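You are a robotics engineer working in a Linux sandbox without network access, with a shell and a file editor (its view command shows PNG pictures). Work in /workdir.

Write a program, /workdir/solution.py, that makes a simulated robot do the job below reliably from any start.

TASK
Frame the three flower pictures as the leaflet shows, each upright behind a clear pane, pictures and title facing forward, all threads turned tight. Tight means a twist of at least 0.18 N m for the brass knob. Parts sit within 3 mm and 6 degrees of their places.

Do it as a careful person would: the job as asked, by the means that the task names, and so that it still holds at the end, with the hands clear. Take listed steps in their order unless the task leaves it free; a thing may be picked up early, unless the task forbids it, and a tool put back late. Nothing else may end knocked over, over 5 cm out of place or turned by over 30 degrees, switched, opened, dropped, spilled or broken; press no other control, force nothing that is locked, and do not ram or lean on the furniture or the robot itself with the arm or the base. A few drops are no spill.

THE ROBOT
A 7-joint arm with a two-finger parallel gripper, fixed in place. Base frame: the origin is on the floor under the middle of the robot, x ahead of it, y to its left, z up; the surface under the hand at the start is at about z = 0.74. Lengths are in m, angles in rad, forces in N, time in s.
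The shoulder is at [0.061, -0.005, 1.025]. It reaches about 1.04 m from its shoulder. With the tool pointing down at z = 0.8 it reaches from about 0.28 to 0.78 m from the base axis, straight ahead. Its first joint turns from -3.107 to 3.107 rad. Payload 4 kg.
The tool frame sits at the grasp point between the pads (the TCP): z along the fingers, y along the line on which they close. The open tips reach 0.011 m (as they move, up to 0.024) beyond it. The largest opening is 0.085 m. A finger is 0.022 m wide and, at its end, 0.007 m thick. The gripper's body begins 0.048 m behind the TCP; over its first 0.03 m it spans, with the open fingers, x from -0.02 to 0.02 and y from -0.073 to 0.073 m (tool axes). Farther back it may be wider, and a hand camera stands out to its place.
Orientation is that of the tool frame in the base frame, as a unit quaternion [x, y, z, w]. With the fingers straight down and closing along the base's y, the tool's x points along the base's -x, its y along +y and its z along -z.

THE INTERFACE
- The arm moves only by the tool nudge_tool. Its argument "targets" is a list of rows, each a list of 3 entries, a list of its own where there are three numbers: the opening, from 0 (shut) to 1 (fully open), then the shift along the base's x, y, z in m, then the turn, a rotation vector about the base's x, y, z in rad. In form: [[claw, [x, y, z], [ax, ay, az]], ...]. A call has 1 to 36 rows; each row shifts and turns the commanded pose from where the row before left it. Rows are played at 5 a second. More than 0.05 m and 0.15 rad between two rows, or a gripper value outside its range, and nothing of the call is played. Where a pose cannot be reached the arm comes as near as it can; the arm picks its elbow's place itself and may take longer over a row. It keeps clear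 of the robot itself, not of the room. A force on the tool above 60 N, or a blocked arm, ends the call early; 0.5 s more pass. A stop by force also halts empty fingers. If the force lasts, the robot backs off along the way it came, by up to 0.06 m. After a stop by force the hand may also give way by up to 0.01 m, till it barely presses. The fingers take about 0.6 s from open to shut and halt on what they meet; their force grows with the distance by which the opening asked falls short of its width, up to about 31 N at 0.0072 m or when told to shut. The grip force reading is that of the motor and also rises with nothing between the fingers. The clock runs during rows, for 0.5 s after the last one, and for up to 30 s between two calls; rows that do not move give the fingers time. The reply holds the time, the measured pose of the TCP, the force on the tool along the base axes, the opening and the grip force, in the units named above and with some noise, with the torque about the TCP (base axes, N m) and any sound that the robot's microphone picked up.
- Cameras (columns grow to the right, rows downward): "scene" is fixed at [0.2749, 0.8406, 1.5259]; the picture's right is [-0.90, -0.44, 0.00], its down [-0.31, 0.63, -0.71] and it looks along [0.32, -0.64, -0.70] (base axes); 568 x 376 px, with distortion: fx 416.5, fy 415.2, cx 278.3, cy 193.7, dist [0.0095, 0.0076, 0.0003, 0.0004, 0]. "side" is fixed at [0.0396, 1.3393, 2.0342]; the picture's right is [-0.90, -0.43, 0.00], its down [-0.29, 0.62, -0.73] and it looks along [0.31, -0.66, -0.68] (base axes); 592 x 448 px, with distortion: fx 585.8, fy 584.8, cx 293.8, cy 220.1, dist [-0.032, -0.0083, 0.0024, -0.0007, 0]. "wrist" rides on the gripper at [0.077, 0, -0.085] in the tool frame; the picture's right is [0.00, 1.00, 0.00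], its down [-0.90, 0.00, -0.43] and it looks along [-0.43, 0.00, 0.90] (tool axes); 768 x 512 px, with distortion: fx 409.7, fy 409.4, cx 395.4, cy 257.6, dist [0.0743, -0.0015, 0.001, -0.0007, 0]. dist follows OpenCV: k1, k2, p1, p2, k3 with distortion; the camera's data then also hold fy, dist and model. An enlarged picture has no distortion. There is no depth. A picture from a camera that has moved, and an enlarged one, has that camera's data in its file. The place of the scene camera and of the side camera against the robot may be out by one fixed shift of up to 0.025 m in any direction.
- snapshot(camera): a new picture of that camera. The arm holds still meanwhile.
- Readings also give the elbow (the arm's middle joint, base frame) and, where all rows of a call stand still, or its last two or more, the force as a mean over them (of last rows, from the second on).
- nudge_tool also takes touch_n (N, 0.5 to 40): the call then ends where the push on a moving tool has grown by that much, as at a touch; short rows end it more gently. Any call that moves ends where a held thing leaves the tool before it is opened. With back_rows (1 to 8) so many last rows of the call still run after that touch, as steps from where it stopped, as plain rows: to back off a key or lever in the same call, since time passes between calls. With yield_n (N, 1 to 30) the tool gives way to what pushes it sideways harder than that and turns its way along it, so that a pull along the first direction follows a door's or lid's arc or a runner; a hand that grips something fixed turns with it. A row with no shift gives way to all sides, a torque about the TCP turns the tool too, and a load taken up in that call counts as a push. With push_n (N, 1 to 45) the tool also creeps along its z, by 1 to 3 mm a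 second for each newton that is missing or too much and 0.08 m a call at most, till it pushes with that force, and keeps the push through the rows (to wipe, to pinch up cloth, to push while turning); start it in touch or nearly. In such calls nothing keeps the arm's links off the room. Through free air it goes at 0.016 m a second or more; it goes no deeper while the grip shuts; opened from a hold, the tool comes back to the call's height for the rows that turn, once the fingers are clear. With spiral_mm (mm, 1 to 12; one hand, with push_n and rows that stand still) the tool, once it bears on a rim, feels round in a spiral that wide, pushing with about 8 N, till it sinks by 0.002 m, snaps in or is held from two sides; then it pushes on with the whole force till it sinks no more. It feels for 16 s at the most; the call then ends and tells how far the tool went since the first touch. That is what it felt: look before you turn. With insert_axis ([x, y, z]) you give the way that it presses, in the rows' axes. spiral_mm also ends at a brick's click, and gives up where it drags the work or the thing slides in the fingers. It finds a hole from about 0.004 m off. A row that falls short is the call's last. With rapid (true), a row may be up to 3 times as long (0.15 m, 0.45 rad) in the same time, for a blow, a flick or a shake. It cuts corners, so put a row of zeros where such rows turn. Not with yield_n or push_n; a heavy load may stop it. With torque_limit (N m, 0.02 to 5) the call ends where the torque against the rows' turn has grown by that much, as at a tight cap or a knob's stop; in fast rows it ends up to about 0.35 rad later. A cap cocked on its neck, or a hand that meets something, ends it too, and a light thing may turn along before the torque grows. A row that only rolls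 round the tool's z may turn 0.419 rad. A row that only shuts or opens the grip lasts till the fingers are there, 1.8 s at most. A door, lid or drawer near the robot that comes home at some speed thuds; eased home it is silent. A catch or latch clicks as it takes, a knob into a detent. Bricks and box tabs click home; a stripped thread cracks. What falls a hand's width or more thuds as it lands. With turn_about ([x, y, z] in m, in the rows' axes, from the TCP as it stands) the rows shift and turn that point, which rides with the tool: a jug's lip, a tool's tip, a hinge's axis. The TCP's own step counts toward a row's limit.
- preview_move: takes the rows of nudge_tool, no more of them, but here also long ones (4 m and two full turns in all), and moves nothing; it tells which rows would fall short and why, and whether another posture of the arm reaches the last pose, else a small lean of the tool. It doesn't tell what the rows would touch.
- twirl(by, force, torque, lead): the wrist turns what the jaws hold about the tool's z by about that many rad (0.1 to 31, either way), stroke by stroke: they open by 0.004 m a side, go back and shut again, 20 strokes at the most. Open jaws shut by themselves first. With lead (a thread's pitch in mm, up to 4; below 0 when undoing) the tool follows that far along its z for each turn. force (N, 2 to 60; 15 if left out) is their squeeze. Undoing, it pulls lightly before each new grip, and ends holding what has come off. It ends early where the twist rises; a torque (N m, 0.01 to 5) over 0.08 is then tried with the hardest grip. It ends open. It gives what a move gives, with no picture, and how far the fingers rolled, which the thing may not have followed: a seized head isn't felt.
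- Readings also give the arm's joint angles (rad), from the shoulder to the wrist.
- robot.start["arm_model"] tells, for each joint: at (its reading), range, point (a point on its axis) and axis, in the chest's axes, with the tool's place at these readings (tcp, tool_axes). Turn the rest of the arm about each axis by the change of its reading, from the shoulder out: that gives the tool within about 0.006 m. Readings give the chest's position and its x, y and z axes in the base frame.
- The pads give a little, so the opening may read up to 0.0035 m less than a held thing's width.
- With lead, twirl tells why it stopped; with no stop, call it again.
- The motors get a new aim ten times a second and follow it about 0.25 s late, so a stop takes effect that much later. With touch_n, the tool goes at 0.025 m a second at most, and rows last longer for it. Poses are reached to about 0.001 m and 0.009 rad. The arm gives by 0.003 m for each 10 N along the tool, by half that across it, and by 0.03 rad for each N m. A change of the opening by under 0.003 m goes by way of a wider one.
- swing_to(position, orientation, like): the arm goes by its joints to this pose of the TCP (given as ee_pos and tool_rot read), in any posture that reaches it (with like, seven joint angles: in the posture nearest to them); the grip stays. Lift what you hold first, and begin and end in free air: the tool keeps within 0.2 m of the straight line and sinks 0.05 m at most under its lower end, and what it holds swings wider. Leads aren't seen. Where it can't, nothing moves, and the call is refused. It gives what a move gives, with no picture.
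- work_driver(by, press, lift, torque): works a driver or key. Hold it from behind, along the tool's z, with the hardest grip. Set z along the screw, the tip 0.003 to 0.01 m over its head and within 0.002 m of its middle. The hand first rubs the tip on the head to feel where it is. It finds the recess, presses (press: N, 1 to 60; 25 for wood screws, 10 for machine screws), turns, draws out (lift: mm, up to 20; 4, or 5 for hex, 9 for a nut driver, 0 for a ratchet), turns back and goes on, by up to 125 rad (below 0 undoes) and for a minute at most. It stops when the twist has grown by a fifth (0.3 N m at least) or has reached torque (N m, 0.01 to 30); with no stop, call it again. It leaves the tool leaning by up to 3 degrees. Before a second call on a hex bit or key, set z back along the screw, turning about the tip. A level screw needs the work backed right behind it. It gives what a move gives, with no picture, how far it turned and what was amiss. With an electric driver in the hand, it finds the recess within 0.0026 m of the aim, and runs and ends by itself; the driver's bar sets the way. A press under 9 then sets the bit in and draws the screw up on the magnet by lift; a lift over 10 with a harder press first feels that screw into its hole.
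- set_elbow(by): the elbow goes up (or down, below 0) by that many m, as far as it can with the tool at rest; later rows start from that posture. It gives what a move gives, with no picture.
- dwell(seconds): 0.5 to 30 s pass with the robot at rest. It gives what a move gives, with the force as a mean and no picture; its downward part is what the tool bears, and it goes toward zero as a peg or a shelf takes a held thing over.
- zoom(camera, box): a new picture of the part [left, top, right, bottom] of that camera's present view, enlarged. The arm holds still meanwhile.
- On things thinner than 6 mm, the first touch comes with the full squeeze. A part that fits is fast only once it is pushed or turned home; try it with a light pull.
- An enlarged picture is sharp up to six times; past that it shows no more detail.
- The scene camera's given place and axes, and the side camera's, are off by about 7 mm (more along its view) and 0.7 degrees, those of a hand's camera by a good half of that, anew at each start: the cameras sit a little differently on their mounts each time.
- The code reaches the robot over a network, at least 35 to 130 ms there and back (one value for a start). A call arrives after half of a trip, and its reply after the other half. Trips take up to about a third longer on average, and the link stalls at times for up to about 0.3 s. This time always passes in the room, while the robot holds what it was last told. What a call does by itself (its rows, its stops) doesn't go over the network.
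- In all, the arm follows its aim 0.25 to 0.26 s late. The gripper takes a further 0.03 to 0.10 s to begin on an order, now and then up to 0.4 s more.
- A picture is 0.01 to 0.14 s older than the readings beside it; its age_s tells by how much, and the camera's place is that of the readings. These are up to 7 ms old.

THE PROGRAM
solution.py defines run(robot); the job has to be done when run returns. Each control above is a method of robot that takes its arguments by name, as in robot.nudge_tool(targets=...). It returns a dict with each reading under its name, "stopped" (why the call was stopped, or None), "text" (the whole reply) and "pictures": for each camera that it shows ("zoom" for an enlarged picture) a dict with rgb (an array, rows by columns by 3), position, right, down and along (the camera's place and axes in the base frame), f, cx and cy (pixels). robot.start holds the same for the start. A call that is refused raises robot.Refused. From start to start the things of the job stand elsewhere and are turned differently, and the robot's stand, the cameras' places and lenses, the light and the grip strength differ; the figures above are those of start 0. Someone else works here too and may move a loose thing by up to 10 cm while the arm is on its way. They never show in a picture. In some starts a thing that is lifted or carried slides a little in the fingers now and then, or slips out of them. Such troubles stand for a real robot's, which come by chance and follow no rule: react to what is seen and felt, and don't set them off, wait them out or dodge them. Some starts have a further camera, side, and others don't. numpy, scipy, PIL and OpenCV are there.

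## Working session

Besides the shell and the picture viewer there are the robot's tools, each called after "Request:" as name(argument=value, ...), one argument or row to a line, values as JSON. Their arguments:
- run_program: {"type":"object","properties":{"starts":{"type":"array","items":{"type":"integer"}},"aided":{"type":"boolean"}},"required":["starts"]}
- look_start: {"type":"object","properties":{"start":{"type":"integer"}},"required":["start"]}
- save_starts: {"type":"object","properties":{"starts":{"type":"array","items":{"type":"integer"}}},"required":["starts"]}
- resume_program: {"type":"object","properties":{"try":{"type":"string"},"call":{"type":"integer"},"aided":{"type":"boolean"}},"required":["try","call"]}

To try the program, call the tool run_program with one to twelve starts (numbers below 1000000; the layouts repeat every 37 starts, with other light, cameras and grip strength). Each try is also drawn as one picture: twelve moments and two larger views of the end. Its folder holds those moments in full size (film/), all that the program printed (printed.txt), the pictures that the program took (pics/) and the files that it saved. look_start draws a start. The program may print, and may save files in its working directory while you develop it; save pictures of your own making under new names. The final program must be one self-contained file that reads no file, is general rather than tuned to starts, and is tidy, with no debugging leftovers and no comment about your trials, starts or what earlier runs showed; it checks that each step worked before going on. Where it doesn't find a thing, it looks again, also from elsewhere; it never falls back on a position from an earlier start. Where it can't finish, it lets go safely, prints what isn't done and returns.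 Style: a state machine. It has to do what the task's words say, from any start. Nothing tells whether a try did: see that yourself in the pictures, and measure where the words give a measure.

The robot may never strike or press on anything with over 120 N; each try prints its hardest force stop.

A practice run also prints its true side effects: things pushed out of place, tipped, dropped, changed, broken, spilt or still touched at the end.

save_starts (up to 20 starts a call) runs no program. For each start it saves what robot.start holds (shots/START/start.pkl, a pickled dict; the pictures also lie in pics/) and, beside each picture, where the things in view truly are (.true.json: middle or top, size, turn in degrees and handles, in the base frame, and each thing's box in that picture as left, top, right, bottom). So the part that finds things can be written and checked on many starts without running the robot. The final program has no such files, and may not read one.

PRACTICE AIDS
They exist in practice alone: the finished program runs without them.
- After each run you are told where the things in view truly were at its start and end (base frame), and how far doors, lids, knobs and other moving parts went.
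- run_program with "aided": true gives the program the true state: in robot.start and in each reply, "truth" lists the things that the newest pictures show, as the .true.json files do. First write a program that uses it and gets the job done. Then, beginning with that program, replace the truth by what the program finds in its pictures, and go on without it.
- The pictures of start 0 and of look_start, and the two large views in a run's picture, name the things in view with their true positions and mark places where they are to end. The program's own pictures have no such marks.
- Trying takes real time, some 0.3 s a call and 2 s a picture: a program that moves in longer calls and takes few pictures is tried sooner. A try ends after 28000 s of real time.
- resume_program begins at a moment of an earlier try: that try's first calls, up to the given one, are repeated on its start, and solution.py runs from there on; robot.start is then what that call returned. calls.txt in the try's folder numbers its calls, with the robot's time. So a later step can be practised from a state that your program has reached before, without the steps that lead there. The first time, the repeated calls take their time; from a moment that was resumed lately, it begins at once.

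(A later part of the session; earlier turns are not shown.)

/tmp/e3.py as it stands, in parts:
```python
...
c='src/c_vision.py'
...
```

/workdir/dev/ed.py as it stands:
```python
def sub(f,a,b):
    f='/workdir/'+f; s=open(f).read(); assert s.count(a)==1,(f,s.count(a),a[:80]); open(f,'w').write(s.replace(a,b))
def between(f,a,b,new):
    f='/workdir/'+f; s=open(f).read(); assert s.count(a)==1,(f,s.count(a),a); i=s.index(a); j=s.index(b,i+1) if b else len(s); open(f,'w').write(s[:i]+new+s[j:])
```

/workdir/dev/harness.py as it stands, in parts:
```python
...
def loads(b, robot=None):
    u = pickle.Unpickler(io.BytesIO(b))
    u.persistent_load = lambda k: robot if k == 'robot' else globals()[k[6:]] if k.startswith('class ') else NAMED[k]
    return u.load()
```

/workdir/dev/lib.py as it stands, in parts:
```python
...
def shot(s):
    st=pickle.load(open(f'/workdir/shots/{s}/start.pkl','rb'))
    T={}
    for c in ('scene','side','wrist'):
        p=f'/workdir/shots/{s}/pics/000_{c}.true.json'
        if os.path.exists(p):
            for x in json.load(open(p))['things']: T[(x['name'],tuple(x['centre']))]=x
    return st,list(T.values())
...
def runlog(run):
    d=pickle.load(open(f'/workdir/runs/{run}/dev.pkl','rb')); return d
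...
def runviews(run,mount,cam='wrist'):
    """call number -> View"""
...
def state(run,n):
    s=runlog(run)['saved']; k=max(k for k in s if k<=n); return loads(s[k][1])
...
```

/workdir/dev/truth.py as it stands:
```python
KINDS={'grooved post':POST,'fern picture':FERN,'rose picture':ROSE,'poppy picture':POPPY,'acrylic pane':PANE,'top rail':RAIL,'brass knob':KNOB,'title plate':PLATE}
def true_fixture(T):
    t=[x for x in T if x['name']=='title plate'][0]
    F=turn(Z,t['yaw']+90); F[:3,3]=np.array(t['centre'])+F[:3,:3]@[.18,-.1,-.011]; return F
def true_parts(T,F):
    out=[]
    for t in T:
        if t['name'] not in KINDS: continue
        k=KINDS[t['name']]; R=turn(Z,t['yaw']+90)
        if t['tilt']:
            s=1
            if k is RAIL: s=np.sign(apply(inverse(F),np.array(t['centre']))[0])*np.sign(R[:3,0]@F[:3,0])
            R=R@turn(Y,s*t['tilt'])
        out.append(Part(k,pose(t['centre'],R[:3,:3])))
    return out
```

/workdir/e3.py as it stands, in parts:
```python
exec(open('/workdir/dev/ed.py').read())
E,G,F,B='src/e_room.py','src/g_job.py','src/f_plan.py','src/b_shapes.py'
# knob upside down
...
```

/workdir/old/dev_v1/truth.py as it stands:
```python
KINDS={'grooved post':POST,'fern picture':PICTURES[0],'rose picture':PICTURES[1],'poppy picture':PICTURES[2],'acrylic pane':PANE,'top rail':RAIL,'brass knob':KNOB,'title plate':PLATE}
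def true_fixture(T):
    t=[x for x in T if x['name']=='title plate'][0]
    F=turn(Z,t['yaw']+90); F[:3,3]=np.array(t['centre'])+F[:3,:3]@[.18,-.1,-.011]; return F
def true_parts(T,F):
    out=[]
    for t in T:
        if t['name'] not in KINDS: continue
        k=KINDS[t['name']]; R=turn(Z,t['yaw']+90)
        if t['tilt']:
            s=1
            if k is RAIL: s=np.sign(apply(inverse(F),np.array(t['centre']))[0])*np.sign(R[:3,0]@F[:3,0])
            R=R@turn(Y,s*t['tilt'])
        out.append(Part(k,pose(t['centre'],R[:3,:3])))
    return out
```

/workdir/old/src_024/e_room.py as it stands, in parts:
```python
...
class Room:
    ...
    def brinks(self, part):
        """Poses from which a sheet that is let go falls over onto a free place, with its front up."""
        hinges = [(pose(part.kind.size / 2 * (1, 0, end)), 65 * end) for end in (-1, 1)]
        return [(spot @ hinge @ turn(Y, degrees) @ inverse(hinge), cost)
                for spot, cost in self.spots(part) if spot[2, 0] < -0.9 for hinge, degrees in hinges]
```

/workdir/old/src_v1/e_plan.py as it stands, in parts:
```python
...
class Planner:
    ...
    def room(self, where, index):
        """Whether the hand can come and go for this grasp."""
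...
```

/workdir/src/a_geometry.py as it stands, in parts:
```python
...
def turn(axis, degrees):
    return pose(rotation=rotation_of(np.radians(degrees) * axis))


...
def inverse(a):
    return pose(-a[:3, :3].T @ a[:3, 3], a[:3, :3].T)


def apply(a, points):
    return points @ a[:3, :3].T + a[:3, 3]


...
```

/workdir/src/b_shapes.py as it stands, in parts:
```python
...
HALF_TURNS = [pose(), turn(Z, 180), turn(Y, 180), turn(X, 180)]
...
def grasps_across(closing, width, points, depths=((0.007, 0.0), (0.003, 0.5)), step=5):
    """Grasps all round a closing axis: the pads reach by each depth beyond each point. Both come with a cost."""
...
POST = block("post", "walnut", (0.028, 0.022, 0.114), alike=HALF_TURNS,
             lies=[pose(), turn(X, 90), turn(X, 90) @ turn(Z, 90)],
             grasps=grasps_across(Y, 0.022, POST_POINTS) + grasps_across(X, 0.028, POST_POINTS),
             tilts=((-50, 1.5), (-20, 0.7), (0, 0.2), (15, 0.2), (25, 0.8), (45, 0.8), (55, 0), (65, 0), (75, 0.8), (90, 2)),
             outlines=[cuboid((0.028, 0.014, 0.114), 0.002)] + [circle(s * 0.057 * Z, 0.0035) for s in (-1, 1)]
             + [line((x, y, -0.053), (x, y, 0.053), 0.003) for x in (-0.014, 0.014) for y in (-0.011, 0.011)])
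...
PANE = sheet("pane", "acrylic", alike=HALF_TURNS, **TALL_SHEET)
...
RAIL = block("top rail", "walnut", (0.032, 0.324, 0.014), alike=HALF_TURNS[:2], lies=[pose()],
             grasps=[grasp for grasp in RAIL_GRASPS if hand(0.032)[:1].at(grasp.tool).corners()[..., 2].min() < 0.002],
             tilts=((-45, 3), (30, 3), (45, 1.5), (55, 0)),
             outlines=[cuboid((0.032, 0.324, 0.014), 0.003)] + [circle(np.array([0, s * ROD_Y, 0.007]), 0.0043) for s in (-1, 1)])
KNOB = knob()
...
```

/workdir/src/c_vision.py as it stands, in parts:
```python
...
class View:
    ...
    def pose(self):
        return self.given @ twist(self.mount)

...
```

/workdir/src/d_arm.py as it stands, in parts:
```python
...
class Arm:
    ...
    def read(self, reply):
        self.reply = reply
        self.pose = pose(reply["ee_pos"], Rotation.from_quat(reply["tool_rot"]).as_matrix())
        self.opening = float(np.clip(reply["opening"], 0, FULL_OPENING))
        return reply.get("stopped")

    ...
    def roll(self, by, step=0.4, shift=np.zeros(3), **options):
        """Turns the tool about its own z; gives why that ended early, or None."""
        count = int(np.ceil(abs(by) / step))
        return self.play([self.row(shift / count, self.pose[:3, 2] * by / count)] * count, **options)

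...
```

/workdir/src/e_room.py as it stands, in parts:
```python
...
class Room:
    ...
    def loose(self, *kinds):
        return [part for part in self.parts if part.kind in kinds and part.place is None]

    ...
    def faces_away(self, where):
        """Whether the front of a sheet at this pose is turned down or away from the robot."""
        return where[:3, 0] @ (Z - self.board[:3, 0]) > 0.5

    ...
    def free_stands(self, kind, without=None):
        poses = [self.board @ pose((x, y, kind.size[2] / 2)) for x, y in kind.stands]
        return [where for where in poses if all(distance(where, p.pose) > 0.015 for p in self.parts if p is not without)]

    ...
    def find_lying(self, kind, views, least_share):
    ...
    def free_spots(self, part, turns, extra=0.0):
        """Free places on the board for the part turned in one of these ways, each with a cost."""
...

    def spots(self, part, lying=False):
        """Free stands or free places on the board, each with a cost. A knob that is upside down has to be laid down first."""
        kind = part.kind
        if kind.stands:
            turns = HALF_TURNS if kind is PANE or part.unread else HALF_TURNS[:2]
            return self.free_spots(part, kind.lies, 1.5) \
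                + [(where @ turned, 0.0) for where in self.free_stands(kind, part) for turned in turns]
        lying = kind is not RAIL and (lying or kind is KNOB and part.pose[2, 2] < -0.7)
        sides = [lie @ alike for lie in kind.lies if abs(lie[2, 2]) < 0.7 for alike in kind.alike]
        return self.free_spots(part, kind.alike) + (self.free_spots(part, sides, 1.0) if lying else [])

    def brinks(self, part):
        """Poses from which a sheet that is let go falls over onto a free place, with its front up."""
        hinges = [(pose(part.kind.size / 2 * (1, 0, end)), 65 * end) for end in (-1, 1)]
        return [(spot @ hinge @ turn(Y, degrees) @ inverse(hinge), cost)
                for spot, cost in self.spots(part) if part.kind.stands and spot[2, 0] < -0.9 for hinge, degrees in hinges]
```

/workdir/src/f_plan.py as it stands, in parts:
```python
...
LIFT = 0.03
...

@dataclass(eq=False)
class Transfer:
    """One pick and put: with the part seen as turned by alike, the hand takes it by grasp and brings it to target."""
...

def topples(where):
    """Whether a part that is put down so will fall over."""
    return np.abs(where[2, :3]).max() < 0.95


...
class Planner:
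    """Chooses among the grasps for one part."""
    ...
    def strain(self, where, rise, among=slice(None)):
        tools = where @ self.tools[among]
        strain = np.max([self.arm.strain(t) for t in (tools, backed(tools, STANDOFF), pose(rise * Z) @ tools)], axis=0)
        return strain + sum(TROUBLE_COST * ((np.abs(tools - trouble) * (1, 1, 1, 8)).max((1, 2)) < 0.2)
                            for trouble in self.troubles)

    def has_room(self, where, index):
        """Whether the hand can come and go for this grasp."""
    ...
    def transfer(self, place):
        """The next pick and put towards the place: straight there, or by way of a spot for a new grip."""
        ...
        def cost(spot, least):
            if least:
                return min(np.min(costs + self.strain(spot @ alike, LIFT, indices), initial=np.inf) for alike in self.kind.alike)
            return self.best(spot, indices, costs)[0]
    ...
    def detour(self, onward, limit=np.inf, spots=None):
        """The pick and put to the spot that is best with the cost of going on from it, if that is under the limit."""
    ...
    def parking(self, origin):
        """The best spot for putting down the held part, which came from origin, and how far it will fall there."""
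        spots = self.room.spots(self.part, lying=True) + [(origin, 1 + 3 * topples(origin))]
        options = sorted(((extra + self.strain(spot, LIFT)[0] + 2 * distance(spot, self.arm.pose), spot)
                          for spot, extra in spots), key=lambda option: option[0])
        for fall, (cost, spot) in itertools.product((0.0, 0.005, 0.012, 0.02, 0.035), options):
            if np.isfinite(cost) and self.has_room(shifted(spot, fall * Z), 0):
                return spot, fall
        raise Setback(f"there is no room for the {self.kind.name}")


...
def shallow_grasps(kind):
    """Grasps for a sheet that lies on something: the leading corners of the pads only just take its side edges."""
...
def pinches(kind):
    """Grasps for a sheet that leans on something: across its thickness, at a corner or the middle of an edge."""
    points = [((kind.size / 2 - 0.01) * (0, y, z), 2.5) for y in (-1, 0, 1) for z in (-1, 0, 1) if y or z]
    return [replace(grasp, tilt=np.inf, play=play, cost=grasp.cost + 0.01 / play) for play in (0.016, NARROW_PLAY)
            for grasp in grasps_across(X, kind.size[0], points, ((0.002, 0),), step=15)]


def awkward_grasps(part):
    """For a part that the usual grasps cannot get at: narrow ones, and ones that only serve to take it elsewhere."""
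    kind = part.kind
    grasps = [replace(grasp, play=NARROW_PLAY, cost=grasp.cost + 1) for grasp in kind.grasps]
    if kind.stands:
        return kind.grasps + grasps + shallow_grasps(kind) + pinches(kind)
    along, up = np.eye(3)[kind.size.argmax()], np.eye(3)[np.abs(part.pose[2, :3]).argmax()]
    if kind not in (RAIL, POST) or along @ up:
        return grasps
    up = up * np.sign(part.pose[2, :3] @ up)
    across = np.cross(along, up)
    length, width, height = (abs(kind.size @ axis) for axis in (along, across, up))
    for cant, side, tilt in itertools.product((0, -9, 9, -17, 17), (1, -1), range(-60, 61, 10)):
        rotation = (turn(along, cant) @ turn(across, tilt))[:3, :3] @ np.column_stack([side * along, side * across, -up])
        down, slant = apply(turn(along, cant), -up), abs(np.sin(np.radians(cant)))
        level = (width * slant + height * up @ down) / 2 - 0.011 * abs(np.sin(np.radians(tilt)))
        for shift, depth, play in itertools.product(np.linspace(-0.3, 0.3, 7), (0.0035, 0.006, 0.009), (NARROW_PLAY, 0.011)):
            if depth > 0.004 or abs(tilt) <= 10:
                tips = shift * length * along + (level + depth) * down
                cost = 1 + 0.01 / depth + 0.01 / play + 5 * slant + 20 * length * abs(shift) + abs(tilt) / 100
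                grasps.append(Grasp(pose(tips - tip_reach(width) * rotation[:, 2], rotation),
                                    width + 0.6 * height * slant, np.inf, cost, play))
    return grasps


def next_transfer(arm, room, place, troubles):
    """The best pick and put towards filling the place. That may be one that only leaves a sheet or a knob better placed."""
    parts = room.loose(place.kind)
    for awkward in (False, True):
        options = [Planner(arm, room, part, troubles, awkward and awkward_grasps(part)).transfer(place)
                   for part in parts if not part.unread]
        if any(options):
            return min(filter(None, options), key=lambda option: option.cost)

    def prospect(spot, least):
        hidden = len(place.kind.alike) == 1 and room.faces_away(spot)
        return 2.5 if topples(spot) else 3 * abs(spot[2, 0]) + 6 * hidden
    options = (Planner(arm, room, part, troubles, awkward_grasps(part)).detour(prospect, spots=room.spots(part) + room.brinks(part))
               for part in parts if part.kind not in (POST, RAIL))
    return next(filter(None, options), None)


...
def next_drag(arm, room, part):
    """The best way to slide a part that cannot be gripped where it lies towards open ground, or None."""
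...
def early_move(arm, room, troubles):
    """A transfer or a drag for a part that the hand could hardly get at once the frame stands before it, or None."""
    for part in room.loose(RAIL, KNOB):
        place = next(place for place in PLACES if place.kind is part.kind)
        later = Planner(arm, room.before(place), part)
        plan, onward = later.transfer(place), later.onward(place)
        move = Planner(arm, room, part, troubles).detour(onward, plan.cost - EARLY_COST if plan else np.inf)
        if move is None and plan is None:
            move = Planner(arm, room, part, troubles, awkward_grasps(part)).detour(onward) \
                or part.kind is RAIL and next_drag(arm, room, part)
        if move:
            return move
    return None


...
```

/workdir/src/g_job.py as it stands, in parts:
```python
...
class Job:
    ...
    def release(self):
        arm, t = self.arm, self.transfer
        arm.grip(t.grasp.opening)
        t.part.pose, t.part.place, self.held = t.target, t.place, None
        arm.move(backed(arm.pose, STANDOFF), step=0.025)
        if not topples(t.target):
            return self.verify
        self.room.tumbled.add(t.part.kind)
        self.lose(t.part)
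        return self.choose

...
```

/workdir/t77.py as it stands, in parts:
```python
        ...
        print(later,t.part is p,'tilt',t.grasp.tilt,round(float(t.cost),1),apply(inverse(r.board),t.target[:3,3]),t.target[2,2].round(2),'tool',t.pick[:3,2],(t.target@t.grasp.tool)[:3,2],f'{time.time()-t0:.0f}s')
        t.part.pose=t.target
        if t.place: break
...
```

```bash
cd /workdir && cat > t78.py <<'EOF'
exec(open('dev/lib.py').read())
QUIET=1
for run,n in (('026_start28',39),('026_start32',39)):
    S=state(run,n); V=runviews(run,S['arm'].mount); r=S['room']; vs=[v for k,v in V.items() if k<=26+('32' in run)*7]
    r.parts=[p for p in r.parts if p.kind is not KNOB]; r.find_lying(KNOB,vs,.68)
    arm=S['arm']; arm.robot=None
    for p in r.loose(KNOB): print(run,apply(inverse(r.board),p.pose[:3,3]),p.pose[2,:3])
    p=min(r.loose(KNOB),key=lambda p:p.pose[2,2])
    for aw in (0,1):
        P=Planner(arm,r,p,(),aw and awkward_grasps(p)); st=P.strain(p.pose,LIFT)
        ok=[i for i in np.flatnonzero(np.isfinite(st)) if P.has_room(p.pose,i)]
        print(aw,len(P.grasps),np.isfinite(st).sum(),len(ok),sorted({P.grasps[i].tilt for i in ok}))
        sp=r.spots(p); print('spots',len(sp),sum(abs(s[2,2])<.7 for s,_ in sp))
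        n=0
        for s,_ in sp:
            if abs(s[2,2])<.7:
                st2=P.strain(s,LIFT,np.array(ok,int)) if ok else []
                n+=any(np.isfinite(c) and P.has_room(s,i) for i,c in zip(ok,st2))
        print(' usable lying spots',n)
EOF
python t78.py; python - <<'EOF'
exec(open('/workdir/dev/lib.py').read())
for s in (28,32):
    for x in shot(s)[1]:
        if 'knob' in x['name']: print(s,{k:x[k] for k in x if k in('name','centre','size','turn','tilt','turn_deg','tilt_deg')})
EOF
```

```text
026_start28 [-0.148  0.195  0.015] [-0.  0.  1.]
026_start28 [ 0.154 -0.175  0.003] [ 0.  0. -1.]
0 1728 528 12 [-180, -170, -165, -160, -155, 155, 160, 165, 170, 175]
spots 240 120
 usable lying spots 0
1 1728 528 17 [-180, -175, -170, -165, -160, -155, 155, 160, 165, 170, 175]
spots 240 120
 usable lying spots 0
026_start32 [-0.25  -0.332  0.003] [-0.  0.  1.]
026_start32 [-0.253 -0.447  0.003] [-0.  0. -1.]
0 1728 636 144 [-180, -175, -170, -165, -160, -155, 155, 160, 165, 170, 175]
spots 240 120
 usable lying spots 0
1 1728 636 144 [-180, -175, -170, -165, -160, -155, 155, 160, 165, 170, 175]
spots 240 120
 usable lying spots 0
28 {'name': 'brass knob', 'centre': [0.417, 0.42, 0.767], 'size': [0.026, 0.026, 0.03], 'tilt': 0}
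28 {'name': 'brass knob', 'centre': [0.719, 0.05, 0.755], 'size': [0.026, 0.026, 0.03], 'tilt': 180}
32 {'name': 'brass knob', 'centre': [0.415, -0.157, 0.755], 'size': [0.026, 0.026, 0.03], 'tilt': 0}
32 {'name': 'brass knob', 'centre': [0.412, -0.273, 0.755], 'size': [0.026, 0.026, 0.03], 'tilt': 180}
```

```bash
cd /workdir && cat > e4.py <<'EOF'
exec(open('/workdir/dev/ed.py').read())
f='src/e_room.py'
between(f,'    def spots(self, part, lying=False):','    def brinks(self, part):','''    def spots(self, part, lying=False):
        """Free stands or free places on the board, each with a cost."""
        kind = part.kind
        if kind.stands:
            turns = HALF_TURNS if kind is PANE or part.unread else HALF_TURNS[:2]
            return self.free_spots(part, kind.lies, 1.5) \\
                + [(where @ turned, 0.0) for where in self.free_stands(kind, part) for turned in turns]
        sides = [lie @ alike for lie in kind.lies if lying and abs(lie[2, 2]) < 0.7 for alike in kind.alike]
        return self.free_spots(part, kind.alike) + (self.free_spots(part, sides, 1.0) if sides else [])

''')
sub(f,'''        """Poses from which a sheet that is let go falls over onto a free place, with its front up."""
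        hinges =''','''        """Poses from which a part that is let go falls over onto a free place: a sheet front up, a knob onto its side."""
        if part.kind is KNOB:
            return self.free_spots(part, [turn(Y, 90) @ alike for alike in KNOB.alike]) if part.pose[2, 2] < -0.7 else []
        hinges =''')
sub(f,"if part.kind.stands and spot[2, 0] < -0.9 for hinge","if spot[2, 0] < -0.9 for hinge")
f='src/f_plan.py'
sub(f,'''def topples(where):
    """Whether a part that is put down so will fall over."""
    return np.abs(where[2, :3]).max() < 0.95
''','''def topples(kind, where):
    """Whether a part that is put down so will fall over or roll."""
    return np.abs(where[2, 2] if kind is KNOB else where[2, :3]).max() < 0.95
''')
sub(f,"1 + 3 * topples(origin))]","1 + 3 * topples(self.kind, origin))]")
sub(f,'''        return kind.grasps + grasps + shallow_grasps(kind) + pinches(kind)
''','''        return kind.grasps + grasps + shallow_grasps(kind) + pinches(kind)
    if kind is KNOB:
        return grasps + [replace(grasp, tool=spin @ grasp.tool, tilt=np.inf, play=0.024) for spin in kind.alike[:6]
                         for grasp in grasps_across(Y, 0.015, [(-0.012 * Z, 1)], ((0.004, 0),)) if abs(grasp.tilt) >= 125]
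''')
sub(f,"    if kind not in (RAIL, POST) or along @ up:","    if along @ up:")
between(f,'def next_transfer(','@dataclass(eq=False)\nclass Drag','''def turn_over(arm, room, part, troubles):
    """A pick and put that only leaves a sheet or a knob better placed, or None."""
    def prospect(spot, least):
        hidden = len(part.kind.alike) == 1 and room.faces_away(spot)
        return 2.5 if topples(part.kind, spot) else 3 * abs(spot[2, 0]) + 6 * hidden
    if part.kind in (POST, RAIL):
        return None
    return Planner(arm, room, part, troubles, awkward_grasps(part)).detour(prospect, spots=room.spots(part) + room.brinks(part))


def next_transfer(arm, room, place, troubles):
    """The best pick and put towards filling the place, or None."""
    parts = room.loose(place.kind)
    for awkward in (False, True):
        options = [Planner(arm, room, part, troubles, awkward and awkward_grasps(part)).transfer(place)
                   for part in parts if not part.unread]
        if any(options):
            return min(filter(None, options), key=lambda option: option.cost)
    return next(filter(None, (turn_over(arm, room, part, troubles) for part in parts)), None)


''')
sub(f,'''                or part.kind is RAIL and next_drag(arm, room, part)''','''                or (next_drag(arm, room, part) if part.kind is RAIL else turn_over(arm, room, part, troubles))''')
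sub('src/g_job.py',"if not topples(t.target):","if not topples(t.part.kind, t.target):")
EOF
python e4.py && sed -i 's/        t.part.pose=t.target$/        t.part.pose=t.target\n        if topples(KNOB,t.target): z=unit(t.target[:3,2]*(1,1,0)); t.part.pose=pose(t.target[:3,3])@turn(Z,np.degrees(np.arctan2(z[1],z[0])))@turn(Y,72)/' t77.py && python t77.py 2>&1 | grep -v "^ *found\|^ *weak"
```

```text
026_start28 8
[np.float64(1.0), np.float64(-1.0)]
 other? 0.635 0.635 [0.0 -0.0 0.0 | -0 0 0]
553 0.64 [-0.4 1.0 -0.0 | 0 0 0]
 other? 0.634 0.634 [0.0 0.0 0.0 | 0 -0 0]
597 0.63 [0.3 -0.2 -0.0 | -0 0 -0]
677 0.69 [0.0 0.1 -0.0 | -0 -0 -0]
none
1 True tilt inf 5.0 [-0.194 -0.084  0.012] -0.0 tool [ 0.242  0.783 -0.574] [-0.148 -0.554 -0.819] 5s
1 True tilt -10 1.3 [ 0.    -0.144  0.163] 1.0 tool [ 0.228  0.853 -0.469] [-0.087  0.15  -0.985] 0s
026_start32 10
[np.float64(1.0), np.float64(-1.0)]
466 0.66 [0.0 -0.1 -0.0 | 0 0 -0]
509 0.71 [1.5 0.6 -0.0 | 0 0 0]
574 0.82 [1.6 2.6 -0.0 | -0 -0 0]
0 True tilt inf 5.1 [-0.18  -0.108  0.012] 0.0 tool [ 0.551  0.606 -0.574] [-0.287  0.497 -0.819] 15s
none
1 True tilt inf 5.1 [-0.18  -0.108  0.012] 0.0 tool [ 0.551  0.606 -0.574] [-0.287  0.497 -0.819] 6s
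1 True tilt -10 0.9 [-0.    -0.144  0.163] 1.0 tool [ 0.442 -0.764 -0.469] [ 0.    -0.174 -0.985] 0s
```

```bash
cd /workdir && sed -n 1,175p src/c_vision.py; cat t76.py; cat t70.py
```

```text
# ---------------------------------------------------------------------------------- pictures

class View:
    """A picture with its camera. Views of one camera share the array with its mounting error."""

    def __init__(self, picture, mount, opening=None):
        self.rgb = np.asarray(picture["rgb"])
        self.log = cv2.GaussianBlur(np.log(self.rgb.astype(np.float32) + 12), (0, 0), 0.7)
        self.layers = [self.log]    # an edge counts where it shows in each of them
        self.given = pose(picture["position"], np.column_stack([picture[k] for k in ("right", "down", "along")]))
        self.focal = np.array([picture["f"], picture.get("fy", picture["f"])])
        self.centre = np.array([picture["cx"], picture["cy"]])
        self.dist = picture.get("dist", np.zeros(5))
        self.size = np.array(self.rgb.shape[1::-1])
        self.mount = mount
        self.opening = opening      # of the fingers in a picture of the wrist camera

    @property
    def tool(self):
        return self.given @ inverse(CAMERA)

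    @property
    def hand(self):
        return NO_BOXES if self.opening is None else hand(self.opening, 0.002).grown(0.0003).at(self.tool)

    @property
    def pose(self):
        return self.given @ twist(self.mount)

    @property
    def eye(self):
        return self.pose[:3, 3]

    def pixels(self, local):
        """Where points given in the camera's frame show."""
        x, y = np.clip(local[:, :2] / np.maximum(local[:, 2:], 1e-3), -2, 2).T
        k1, k2, p1, p2, k3 = self.dist
        r = x * x + y * y
        scale = 1 + r * (k1 + r * (k2 + r * k3))
        return self.centre + self.focal * np.column_stack([x * scale + 2 * p1 * x * y + p2 * (r + 2 * x * x),
                                                           y * scale + 2 * p2 * x * y + p1 * (r + 2 * y * y)])

    def project(self, points):
        return self.pixels(apply(inverse(self.pose), points))

    def rays(self, pixels):
        """The directions in which these pixels look."""
        local = np.c_[(pixels - self.centre) / self.focal, np.ones(len(pixels))]
        for _ in range(5):
            local[:, :2] += (pixels - self.pixels(local)) / self.focal
        return local @ self.pose[:3, :3].T

    def inside(self, pixels, border=4):
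        return np.all((pixels > border) & (pixels < self.size - 1 - border), axis=1)

    def moved_to(self, tool):
        """The wrist camera's view from another pose of the tool, for telling what it would show."""
        view = copy.copy(self)
        view.given = tool @ CAMERA
        return view

    def joined(self, other):
        """The view with only those edges that the other has at the same pixels, as of a thing that rides with the camera."""
        view = copy.copy(self)
        view.layers = self.layers + other.layers
        return view

    def sees(self, points, boxes=NO_BOXES):
        seen = self.inside(self.project(points)) & ((points - self.eye) @ self.pose[:3, 2] > 0.02)
        seen[seen] = ~boxes.hide(self.eye, points[seen])
        return seen

    def cover(self, boxes):
        """The mask of the pixels that the boxes cover."""
        mask = np.zeros(self.rgb.shape[:2], np.uint8)
        local = apply(inverse(self.pose), boxes.corners())
        pixels = self.pixels(local[local[..., 2].min(1) > 0.005].reshape(-1, 3))
        for corners in np.round(pixels).astype(np.int32).reshape(-1, 8, 2):
            cv2.fillConvexPoly(mask, cv2.convexHull(corners), 1)
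        return mask

    def sample(self, image, pixels):
        grid = pixels.astype(np.float32)
        return cv2.remap(image, grid[..., 0], grid[..., 1], cv2.INTER_LINEAR, borderMode=cv2.BORDER_REPLICATE)

    def edges_near(self, pixels, normals, reach):
        """For each pixel, how far along its normal the best edge lies, and how strong it is."""
        steps = np.arange(-np.ceil(reach) - 1, np.ceil(reach) + 1.1, 0.5)
        across = pixels[:, None] + steps[:, None] * normals[:, None]
        along = (normals[:, ::-1] * (1, -1))[:, None]
        profile = np.array([sum(self.sample(layer, across + k * along) for k in range(-2, 3)) / 5 for layer in self.layers])
        slope = profile[:, :, 2:] - profile[:, :, :-2]
        grey = slope.mean(3, keepdims=True)
        strength = np.linalg.norm(grey + 2 * (slope - grey), axis=3).min(0)
        before, here, after = strength[:, :-2], strength[:, 1:-1], strength[:, 2:]
        merit = ((here > before) & (here >= after)) * here * np.exp(-(steps[2:-2] / reach) ** 2)
        best = (np.arange(len(pixels)), merit.argmax(1))
        before, here, after = before[best], here[best], after[best]
        offset = steps[2:-2][best[1]] + 0.25 * (before - after) / np.minimum(before - 2 * here + after, -1e-6)
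        return offset, here * (merit[best] > 0)


DIRECTIONS = 12     # of edges in a picture that are told apart
UNSEEN = 0.3        # the support for an edge where a view does not show it


def stroke(direction, half):
    """A small picture of a straight line through its middle."""
    image, reach = np.zeros((2 * half + 1,) * 2, np.uint8), half * np.array([np.cos(direction), np.sin(direction)])
    return cv2.line(image, *(np.round(half + s * reach).astype(int) for s in (-1, 1)), 1)


class EdgeMap:
    """The straight edges of one view, outside the known things, for a quick and rough test of many poses."""

    def __init__(self, view, known):
        self.view, covered = view, view.cover(view.hand.grown(0.002) + known) > 0
        image, strengths, crests = 2 * view.log - view.log.mean(2, keepdims=True), [], []
        rightward, downward = (cv2.Sobel(image, -1, dx, 1 - dx, scale=1 / 8) for dx in (1, 0))
        for direction in np.arange(DIRECTIONS) * np.pi / DIRECTIONS:
            along = np.float32(stroke(direction, 4))
            slope = cv2.filter2D(cv2.addWeighted(downward, np.cos(direction), rightward, -np.sin(direction), 0), -1, along / along.sum())
            strengths.append(cv2.sqrt(cv2.transform(slope * slope, np.ones((1, 3)))))
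            crests.append(strengths[-1] >= cv2.dilate(strengths[-1], stroke(direction + np.pi / 2, 2)))
        least, self.maps = 0.9 * functools.reduce(np.maximum, strengths), np.empty((DIRECTIONS, *covered.shape), np.float16)
        for layer, strength, crest in zip(self.maps, strengths, crests):
            marks = np.clip(strength / 0.04 - 0.2, 0, 1) * (crest & (strength > least))
            layer[:] = cv2.blur(cv2.dilate(marks, np.ones((5, 5))), (3, 3))
        self.maps[:, covered] = self.maps[:, [0, -1]] = self.maps[:, :, [0, -1]] = UNSEEN
        finder = cv2.createLineSegmentDetector()
        found = [finder.detect(np.uint8(np.clip(128 + 200 * (tint - np.median(tint)), 0, 255)))[0]
                 for tint in np.moveaxis(view.log @ TINTS[:, :2] * (0.6, 1), 2, 0)]
        ends = np.vstack([np.empty((0, 2, 2))] + [pieces.reshape(-1, 2, 2) for pieces in found if pieces is not None])
        column, row = np.clip(ends.mean(1), 0, view.size - 1).astype(int).T
        self.pieces = ends[(np.linalg.norm(ends[:, 1] - ends[:, 0], axis=1) > 25) & ~covered[row, column]]

    def support(self, starts, stops):
        """From 0 to 1 for each straight line in space: how much of it lies on edges."""
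        a, b = self.view.project(starts), self.view.project(stops)
        direction = np.round(np.arctan2(*(b - a).T[::-1]) * DIRECTIONS / np.pi).astype(int) % DIRECTIONS
        column, row = np.clip(a + np.linspace(0.08, 0.92, 8)[:, None, None] * (b - a) + 0.5, 0, self.view.size - 1).astype(int).T
        return self.maps[direction[:, None], row, column].mean(1, dtype=float)


def edges_in_space(maps, levels, lengths, wanted):
    """Where between these levels the other views place each view's straight pieces: (support, start, stop), the best first."""
    found = []
    for edge_map in maps:
        eye, others = edge_map.view.eye, [other for other in maps if other is not edge_map]
        for rays in edge_map.view.rays(edge_map.pieces.reshape(-1, 2)).reshape(-1, 2, 3):
            starts, stops = eye + rays[:, None] * ((levels - eye[2]) / np.minimum(rays[:, 2:], -0.05))[..., None]
            spans = np.linalg.norm(starts[:, None] - stops, axis=2)
            i, j = np.nonzero((spans > lengths[0]) & (spans < lengths[1]) & wanted(starts)[:, None] & wanted(stops))
            if len(i):
                support = sum(other.support(starts[i], stops[j]) for other in others) / len(others)
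                found.append((support.max(), starts[i[support.argmax()]], stops[j[support.argmax()]]))
    return sorted(found, key=lambda edge: -edge[0])


def faces_along(size, start, stop):
    """The poses, finely spaced, of a face of this size across y and z that has the line from start to stop on an edge."""
    along, length, poses = unit(stop - start), np.linalg.norm(stop - start), []
    level, rolls = unit(np.cross(Z + 0.01 * X, along)), np.radians(np.arange(0, 360, 3))[:, None]
    inward = np.cos(rolls) * level + np.sin(rolls) * np.cross(along, level)
    for side, other in ((1, 2), (2, 1)):
        faces = np.tile(np.eye(4), (len(rolls), 1, 1))
        faces[:, :3, side], faces[:, :3, other], faces[:, :3, 3] = along, inward, (start + stop + size[other] * inward) / 2
        faces[:, :3, 0] = np.cross(faces[:, :3, 1], faces[:, :3, 2])
        slack = (size[side] - length) / 2 + 0.003
        poses += [pose(slide * along) @ faces for slide in np.arange(-slack, slack + 0.002, 0.004)]
    return np.vstack(poses)


def face_corners(size, poses):
    return poses[:, None, :3, 3] + np.einsum("nij,kj->nki", poses[:, :3, :3], size / 2 * ((0, 1, 1), (0, 1, -1), (0, -1, -1), (0, -1, 1)))
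exec(open('dev/lib.py').read())
QUIET=1
run='026_start28'; S=endstate(run); V=runviews(run,S['arm'].mount); ims=[]
s=state(run,194); J=Job.__new__(Job); J.__dict__.update(s); t=s['transfer']
for k,prev in ((197,195),(206,204)):
    v=V[k]; vv=v.joined(V[prev]); J.arm=v
    h,sh=J.fit_held(vv); o,b=max(J.slides(vv),key=lambda x:x[1]); print(sh,b)
    for H,col in ((s['held'],(0,255,0)),(h,(255,255,0)),(o,(255,0,255))):
        W=v.tool@H; im=draw(v,POST,W,sc=2,col=col)
        ims.append(im[150:950,560:1000])
save(cv2.resize(grid(ims,3),None,fx=.8,fy=.8,interpolation=cv2.INTER_AREA))
exec(open('dev/lib.py').read())
import re
QUIET=1
rows=[]
for d in sorted(glob.glob('runs/02[0-4]*')):
    run=d[5:]
    if not os.path.exists(d+'/dev.pkl'): continue
    sv=runlog(run)['saved']; ks=sorted(sv)
    for i,k in enumerate(ks[:-2]):
        if sv[k][0]!='align': continue
        S=loads(sv[k][1]); N=loads(sv[ks[i+1]][1]); t=S['transfer']; nxt=[sv[j][0] for j in ks[i+1:i+5]]
        ch=N['held'] is not None and np.abs(N['held']-S['held']).max()>1e-6
        out='slid' if nxt[0]=='recover' else 'miss' if 'try_again' in nxt[:2] else 'bad' if 'recover' in nxt[:4] else 'ok'
        rows.append((t.part.kind.name.split()[-1],bool(t.place),S['misses']>0,bool(ch),out,run,k,t.grasp.tilt,off(S['held'],N['held'],S['held']@pose(t.part.kind.lower_end)) if ch else ''))
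pickle.dump(rows,open('dev/align_rows.pkl','wb'))
C=Counter(r[:5] for r in rows)
for key in sorted({k[:4] for k in C}): print(key,{o:C[key+(o,)] for o in ('ok','miss','bad','slid') if C[key+(o,)]})
for r in rows:
    if r[3] and r[0] in ('post','pane','knob','rail') : print(r[0],'place' if r[1] else 'spot','again' if r[2] else '',r[4],r[5][1:3]+'/'+r[5][9:],r[6],r[7],r[8])
```

```bash
cd /workdir && sed -n 175,280p src/c_vision.py; python t76.py
```

```text
    return poses[:, None, :3, 3] + np.einsum("nij,kj->nki", poses[:, :3, :3], size / 2 * ((0, 1, 1), (0, 1, -1), (0, -1, -1), (0, -1, 1)))


def face_support(maps, size, poses):
    """From 0 to 1 for each pose of a face: how well all its four edges show."""
    corners = face_corners(size, poses)
    lines = corners.reshape(-1, 3), np.roll(corners, 1, axis=1).reshape(-1, 3)
    return np.sqrt(sum(edge_map.support(*lines) for edge_map in maps) / len(maps)).reshape(-1, 4).mean(1) ** 2


def visible_outline(view, outline, where, boxes):
    """The outline's points that the view shows, with their normals in the picture and their size of a pixel."""
    points, tangents = apply(where, outline[:, :3]), outline[:, 3:6] @ where[:3, :3].T
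    side = np.cross(tangents, unit(points - view.eye))
    points = points + outline[:, 6:] * unit(side)
    seen = view.sees(points, boxes) & (np.linalg.norm(side, axis=1) > 0.12)
    points, tangents = points[seen], tangents[seen]
    pixels = view.project(points)
    normals = unit(view.project(points + 1e-4 * tangents) - pixels)[:, ::-1] * (1, -1)
    return points, pixels, normals, (points - view.eye) @ view.pose[:3, 2] / view.focal[0]


def fit_outline(shape, start, views, spread, reaches, others=NO_BOXES, frame=None, mount_spread=0.0):
    """Moves a shape till its outline lies on the edges in the views.

    spread: how far it may be from start, as three shifts and three turns in frame (its own if
    left out). reaches: how far edges are looked for, in m, round by round. With mount_spread the
    mounting error of the views' camera is fitted too. Gives the pose and the share of the visible
    outline that lies on an edge, for that one of the shape's axes along which it is least.
    """
    frame = start if frame is None else frame
    mount = views[0].mount
    scale = np.r_[spread, np.broadcast_to(mount_spread, 6)]
    state, first_mount, share = np.zeros(12), mount.copy(), 0.0

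    def placed():
        return frame @ twist(state[:6] * scale[:6]) @ inverse(frame) @ start

    for reach in reaches:
        where = placed()
        boxes = others + shape.solid.grown(-0.0004).at(where)
        rows, misses, limits, found, holds = [], [], [], [], []
        sights = [(view, shape.outline, where, boxes + view.hand, 1) for view in views]
        if np.any(mount_spread):
            sights += [(view, finger_outline(view.opening), view.tool, NO_BOXES, 0)
                       for view in views if view.opening and view.opening > 0.02]
        for view, outline, at, blockers, moving in sights:
            points, pixels, normals, size = visible_outline(view, outline, at, blockers)
            if len(points) < 4:
                continue
            offset, strength = view.edges_near(pixels, normals, max(2.0, reach / np.median(size)))
            slope = np.column_stack([np.sum((view.project(points + 1e-5 * axis) - pixels) * normals, 1)
                                     for axis in (X, Y, Z)]) * size[:, None] / 1e-5
            row = []
            for origin, sign in ((frame, moving), (view.pose, -1)):
                row += [sign * slope @ origin[:3, :3], sign * np.cross(points - origin[:3, 3], slope) @ origin[:3, :3]]
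            rows.append(np.hstack(row) * scale)
            misses.append(offset * size)
            limits.append(np.maximum(size, 0.0005))
            found.append(strength > 0.035)
            holds.append(moving * (slope @ where[:3, :3]) ** 2)
        if not rows:
            return where, 0.0
        rows, misses, limits, found, holds = map(np.concatenate, (rows, misses, limits, found, holds))
        step = np.zeros(12)
        for softness in np.geomspace(reach, reach / 4, 6):
            left = misses - rows @ step
            weight = found / (1 + (left / np.maximum(softness, 0.4 * limits)) ** 2) ** 2 / (2 * limits) ** 2
            step = np.linalg.solve(rows.T @ (rows * weight[:, None]) + np.eye(12), rows.T @ (weight * misses) - state)
        state += step
        mount[:] = first_mount + state[6:] * scale[6:]
        on_edge = found & (np.abs(misses - rows @ step) < 1.2 * limits)
        share = float(np.min((on_edge @ holds + 4 * on_edge.mean()) / (holds.sum(0) + 4)))
    return placed(), share


def best_share(shape, where, views, others):
    """The share of the outline that lies on edges, in the best of the views that show most of the shape."""
    points = apply(where, shape.outline[:, :3])
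    return max((fit_outline(shape, where, [view], [0.0005] * 3 + [0] * 3, [0.001], others)[1]
                for view in views if view.sees(points, view.hand).mean() > 0.8), default=0.0)


TINTS = np.array([[1 / 3, 1, 1], [1 / 3, 0, -2], [1 / 3, -1, 1]], np.float32)   # log RGB to light, warmth, purple


def plane(frame, height, middle, reach, cell):
    """A grid of points on a level plane: rows run along the frame's x and columns along its y."""
    xs, ys = (m + cell * np.arange(-round(r / cell), round(r / cell) + 1) for m, r in zip(middle, reach))
    return apply(frame, np.stack(np.broadcast_arrays(xs[:, None], ys, height), -1))


def tints_at(view, points, blockers=NO_BOXES):
    """The tints that a view shows at a grid of points, and where it shows them."""
    pixels = view.project(points.reshape(-1, 3))
    seen = view.inside(pixels).reshape(points.shape[:-1])
    pixels = pixels.reshape(*points.shape[:-1], 2)
    seen &= view.sample(view.cover(view.hand.grown(0.002) + blockers), pixels) == 0
    return view.sample(view.log, pixels) @ TINTS, seen & ((points - view.eye) @ view.pose[:3, 2] > 0)


0.7266727019356786 0.9261564037294723
0.7253504488856817 0.9202974986177999
```

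View /workdir/pics/m.png

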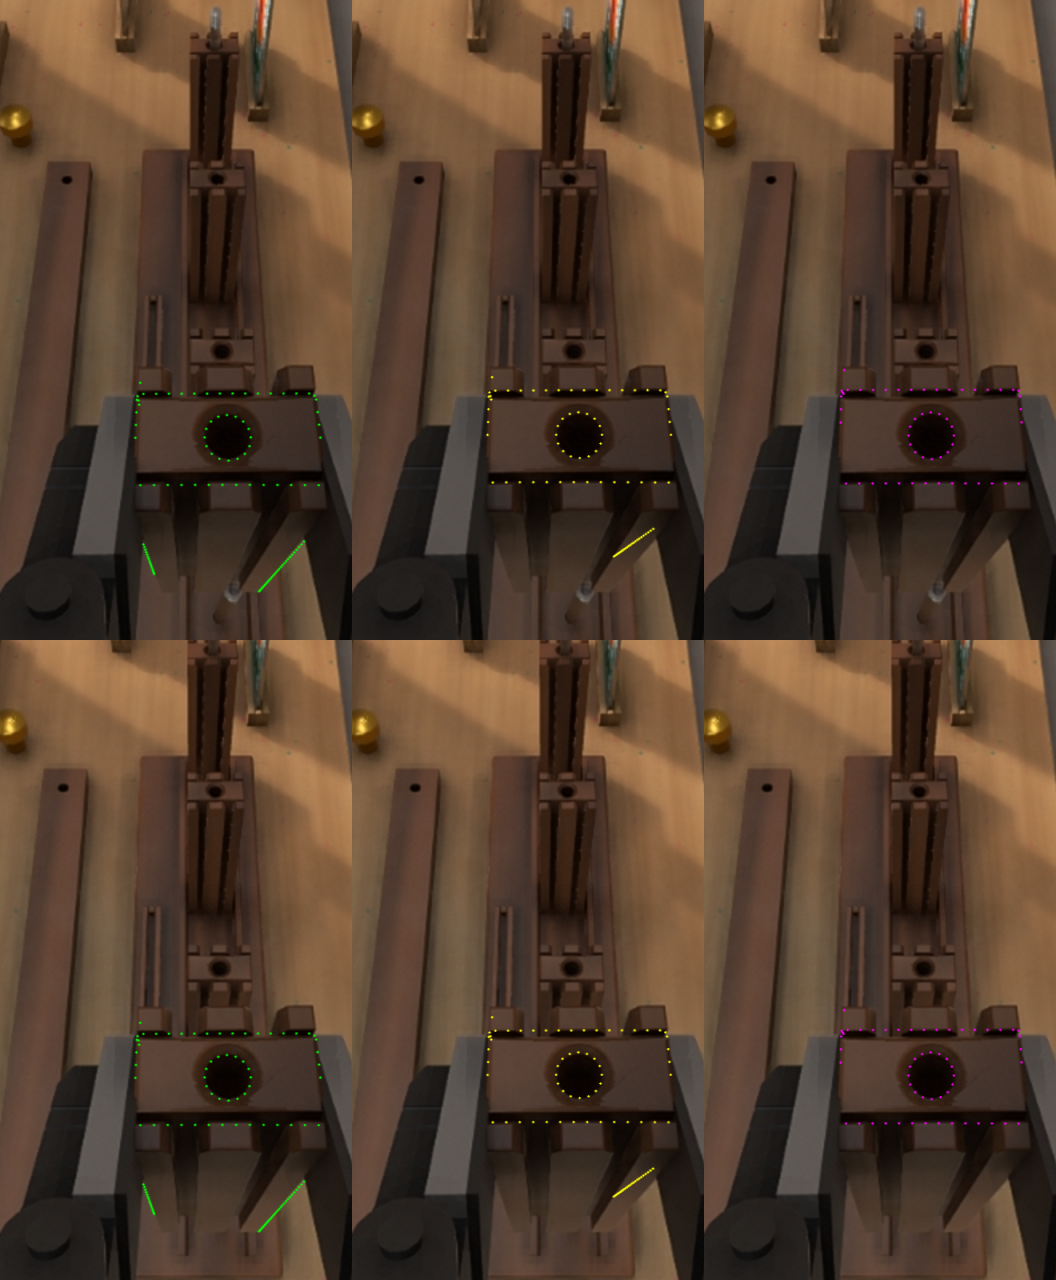

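```bash
cd /workdir && sed -i "s#runs/02\[0-4\]\*#runs/02[0-6]*#; s/S\['misses'\]>0/bool(S['misses'])/; s/if r\[3\] and r\[0\] in ('post','pane','knob','rail') :/if r[0]=='post' and (r[3] or r[4]!='ok'):/" t70.py && python t70.py | cut -c1-150
```

```text
('knob', False, False, False) {'ok': 1, 'bad': 2}
('knob', False, False, True) {'ok': 1}
('knob', True, False, False) {'ok': 39, 'miss': 3}
('knob', True, True, False) {'ok': 2}
('pane', False, False, False) {'ok': 4, 'miss': 3}
('pane', False, False, True) {'ok': 1}
('pane', False, True, False) {'miss': 6, 'bad': 1}
('pane', False, True, True) {'miss': 2}
('pane', True, False, False) {'ok': 63, 'miss': 10}
('pane', True, False, True) {'ok': 3, 'miss': 1}
('pane', True, True, False) {'ok': 4, 'miss': 28}
('pane', True, True, True) {'miss': 1}
('picture', False, False, False) {'ok': 21, 'miss': 13}
('picture', False, False, True) {'ok': 2}
('picture', False, True, False) {'ok': 1, 'miss': 35}
('picture', False, True, True) {'ok': 2, 'miss': 6}
('picture', True, False, False) {'ok': 66, 'miss': 6}
('picture', True, False, True) {'ok': 12, 'miss': 2}
('picture', True, True, False) {'ok': 5, 'miss': 14}
('picture', True, True, True) {'miss': 2}
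('plate', False, False, False) {'ok': 4}
('plate', False, False, True) {'ok': 1}
('plate', True, False, False) {'ok': 23, 'miss': 5}
('plate', True, False, True) {'ok': 4}
('plate', True, True, False) {'ok': 2, 'miss': 2}
('plate', True, True, True) {'ok': 1, 'bad': 1, 'slid': 1}
('post', False, False, False) {'ok': 49, 'bad': 3}
('post', False, False, True) {'ok': 5}
('post', True, False, False) {'ok': 139, 'miss': 1, 'bad': 2}
('post', True, False, True) {'ok': 2, 'miss': 2}
('post', True, True, False) {'miss': 4}
('post', True, True, True) {'ok': 2}
('rail', False, False, False) {'ok': 17}
('rail', False, False, True) {'ok': 2}
('rail', True, False, False) {'ok': 20}
('rail', True, False, True) {'ok': 1}
post spot  ok 21/1 160 80 [-3.2 -0.2 -0.9 | -2 27 -0]
post spot  ok 22/12 226 80 [1.2 -0.0 -0.5 | -1 -40 0]
post spot  ok 22/17 162 95 [-4.2 0.1 1.9 | 0 1 -0]
post place  ok 22/18 201 55 [0.1 3.1 -0.9 | 30 -1 -0]
post place  ok 22/6 269 55 [-0.1 3.7 -1.9 | 37 0 -0]
post spot  ok 23/1 187 80 [-3.3 -0.1 -0.8 | -1 29 -0]
post place  bad 23/12 71 70 
post spot  bad 23/12 135 80 
post spot  ok 24/20 121 95 [7.2 -0.1 -1.6 | -0 -75 -0]
post place  miss 24/21 115 80 [5.7 0.2 0.5 | 1 -66 -0]
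post place again miss 24/21 123 80 
post place again miss 24/21 130 80 
post place again miss 24/21 137 80 
post place again miss 24/21 144 80 
post spot  bad 24/21 156 80 
post place  miss 26/28 194 55 [-0.1 8.6 -0.4 | 70 0 0]
post place again ok 26/28 203 55 [0.0 17.3 1.1 | 153 -0 0]
post place  miss 26/29 123 10 
post place again ok 26/29 128 10 [-0.5 -2.9 -13.9 | -26 2 0]
post place  bad 26/33 48 70 
post spot  bad 26/33 161 90 
```

```bash
cd /workdir && grep -l "survey_set\|sets.pkl" t*.py | tr '\n' ' '; echo; cat dev/truth.py | head -40; for f in $(grep -l "survey_set" t*.py | tail -3); do echo "== $f"; cat $f; done; ls runs | sed 's/_start.*//' | uniq -c | tail -12; nproc
```

```text
t2.py t4.py t5.py t6.py t8.py t9.py 
KINDS={'grooved post':POST,'fern picture':FERN,'rose picture':ROSE,'poppy picture':POPPY,'acrylic pane':PANE,'top rail':RAIL,'brass knob':KNOB,'title plate':PLATE}
def true_fixture(T):
    t=[x for x in T if x['name']=='title plate'][0]
    F=turn(Z,t['yaw']+90); F[:3,3]=np.array(t['centre'])+F[:3,:3]@[.18,-.1,-.011]; return F
def true_parts(T,F):
    out=[]
    for t in T:
        if t['name'] not in KINDS: continue
        k=KINDS[t['name']]; R=turn(Z,t['yaw']+90)
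        if t['tilt']:
            s=1
            if k is RAIL: s=np.sign(apply(inverse(F),np.array(t['centre']))[0])*np.sign(R[:3,0]@F[:3,0])
            R=R@turn(Y,s*t['tilt'])
        out.append(Part(k,pose(t['centre'],R[:3,:3])))
    return out
== t6.py
exec(open('/workdir/dev/lib.py').read())
z, y = np.meshgrid(np.linspace(0.042, -0.042, 36), np.linspace(0.038, -0.038, 30), indexing="ij")
P=np.stack([0*y-.0015,y,z],-1); data=[]
for s in (2,4,5,12,15,17,18,19):
    S,r,vs,tp=survey_set(f'013_start{s}'); sheets=[p for p in tp if p.kind.stands and p.kind is not PLATE]
    for p in sheets: p.pose=shifted(p.pose,(r.board[2,3]-.752)*Z)
    r.parts=[]
    for p in sheets:
      for side in (0,1):
        w=p.pose@HALF_TURNS[side]; pts=apply(w,P)
        for i,v in enumerate(vs):
            f=-w[:3,0]@unit(v.eye-w[:3,3])
            if f<.2: continue
            seen=v.sees(pts.reshape(-1,3),v.hand.grown(.002)+r.blockers()+sum((q.solid for q in sheets if q is not p and q.kind is not PANE),NO_BOXES)).reshape(36,30)
            if seen.mean()<.7: continue
            t=tints_at(v,pts)[0]; g=cv2.resize(t.astype(np.float32),(5,6),interpolation=cv2.INTER_AREA); m=cv2.resize(seen.astype(np.float32),(5,6),interpolation=cv2.INTER_AREA)>.9
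            data.append((s,i,p.kind.name[:4] if side==0 or p.kind is PANE else 'back',f,g-r.tint,m,v.sample(v.rgb,v.project(pts.reshape(-1,3)).reshape(36,30,2))))
    out=[]
    for p in sheets:
        if p.kind is PANE:
            for d in (0,.022):
                sh=sorted([fit_outline(PANE,p.pose@pose((d,0,0)),[v],[0.001, 0.002, 0.0003, 0.002, 0.01, 0.01], [0.002, 0.001],r.blockers()+STANDS.at(r.board))[1] for v in vs if v.sees(apply(p.pose,PANE.outline[:,:3]),v.hand).mean()>.8])
                out.append(np.round(sh[-2:],2))
    print(s,*out)
pickle.dump(data,open('/tmp/faces.pkl','wb'))
ims=[]
for k in ('fern','rose','popp','back','pane'):
    d=[x[6] for x in data if x[2]==k][:24]; print(k,len([x for x in data if x[2]==k])); ims+=d+[np.zeros_like(data[0][6])]*(24-len(d))
save(cv2.resize(grid(ims,24),None,fx=2.4,fy=2.4))
== t8.py
exec(open('/workdir/dev/lib.py').read())
QUIET=1
for s in map(int,sys.argv[1:]):
    S,r,vs,tp=survey_set(f'013_start{s}'); print('==',s,len(vs))
    for n in (5,8,len(vs)):
        r.parts=[]; r.unknown=[]; t=time.time()
        r.take_stock(vs[:n],.68); r.find_standing(vs[:n]); out=[]
        for p in r.parts:
            q=min((q for q in tp if q.kind is p.kind),key=lambda q:distance(q.pose,p.pose)); e=distance(q.pose,p.pose)*1e3
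            if not p.kind.stands or e>1.5:
                r2=copy.copy(r); r2.parts=[x for x in r.parts if x is not p]
                out.append(f"{p.kind.name[-4:]} {e:.1f} {fit_outline(p.kind,p.pose,vs[:n],[1e-4]*6,[.001],r2.blockers())[1]:.2f}/{best_share(p.kind,p.pose,vs[:n],r2.blockers()):.2f}")
        print(n,f'{time.time()-t:.0f}s','; '.join(out),'MISSING',{k.name:n for k,n in r.missing().items()})
== t9.py
exec(open('/workdir/dev/lib.py').read())
LOUD=1
S,r,vs,tp=survey_set('013_start15'); r.parts=[]; r.unknown=[]
r.find_standing(vs); r.find_lying(RAIL,vs); r.find_lying(POST,vs)
for p in tp:
    if p.kind is POST: print(apply(inverse(r.board),p.pose[:3,3]))
      8 015
      2 016
      2 017
      3 018
     10 019
     12 020
     10 021
      8 022
      8 023
      8 024
      6 025
      8 026
2
```

```bash
cd /workdir && cat > t79.py <<'EOF'
exec(open('dev/lib.py').read())
QUIET=1
cases=[]
for d in sorted(glob.glob('runs/02[2346]*')):
    run=d[5:]
    if not os.path.exists(d+'/dev.pkl'): continue
    sv=runlog(run)['saved']; ks=sorted(sv); V=None
    for i,k in enumerate(ks[:-2]):
        if sv[k][0] not in('align','approach'): continue
        S=loads(sv[k][1]); t=S['transfer']
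        if t.part.kind is not POST: continue
        V=V or runviews(run,S['arm'].mount)
        vs=[v for n,v in V.items() if k<n<=ks[i+1]]
        if not vs: continue
        N=loads(sv[ks[i+1]][1]); nxt=[sv[j][0] for j in ks[i+1:i+5]]
        for v in vs: v.truth=None
        cases.append(dict(run=run,k=k,what=sv[k][0],state=sv[k][1],next=sv[ks[i+1]][1],nxt=nxt,views=[dict(v.__dict__,log=None,layers=None) for v in vs]))
print(Counter((c['what'],len(c['views'])) for c in cases))
pickle.dump(cases,open('/tmp/post_cases.pkl','wb'))
EOF
time python t79.py; ls -la /tmp/post_cases.pkl
```

```text
Counter({('approach', 1): 213, ('align', 1): 141, ('align', 2): 43})
-rw-r--r-- 1 agent agent 527641851 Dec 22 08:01 /tmp/post_cases.pkl
real	2m12.599s
user	1m53.929s
sys	0m13.726s
```

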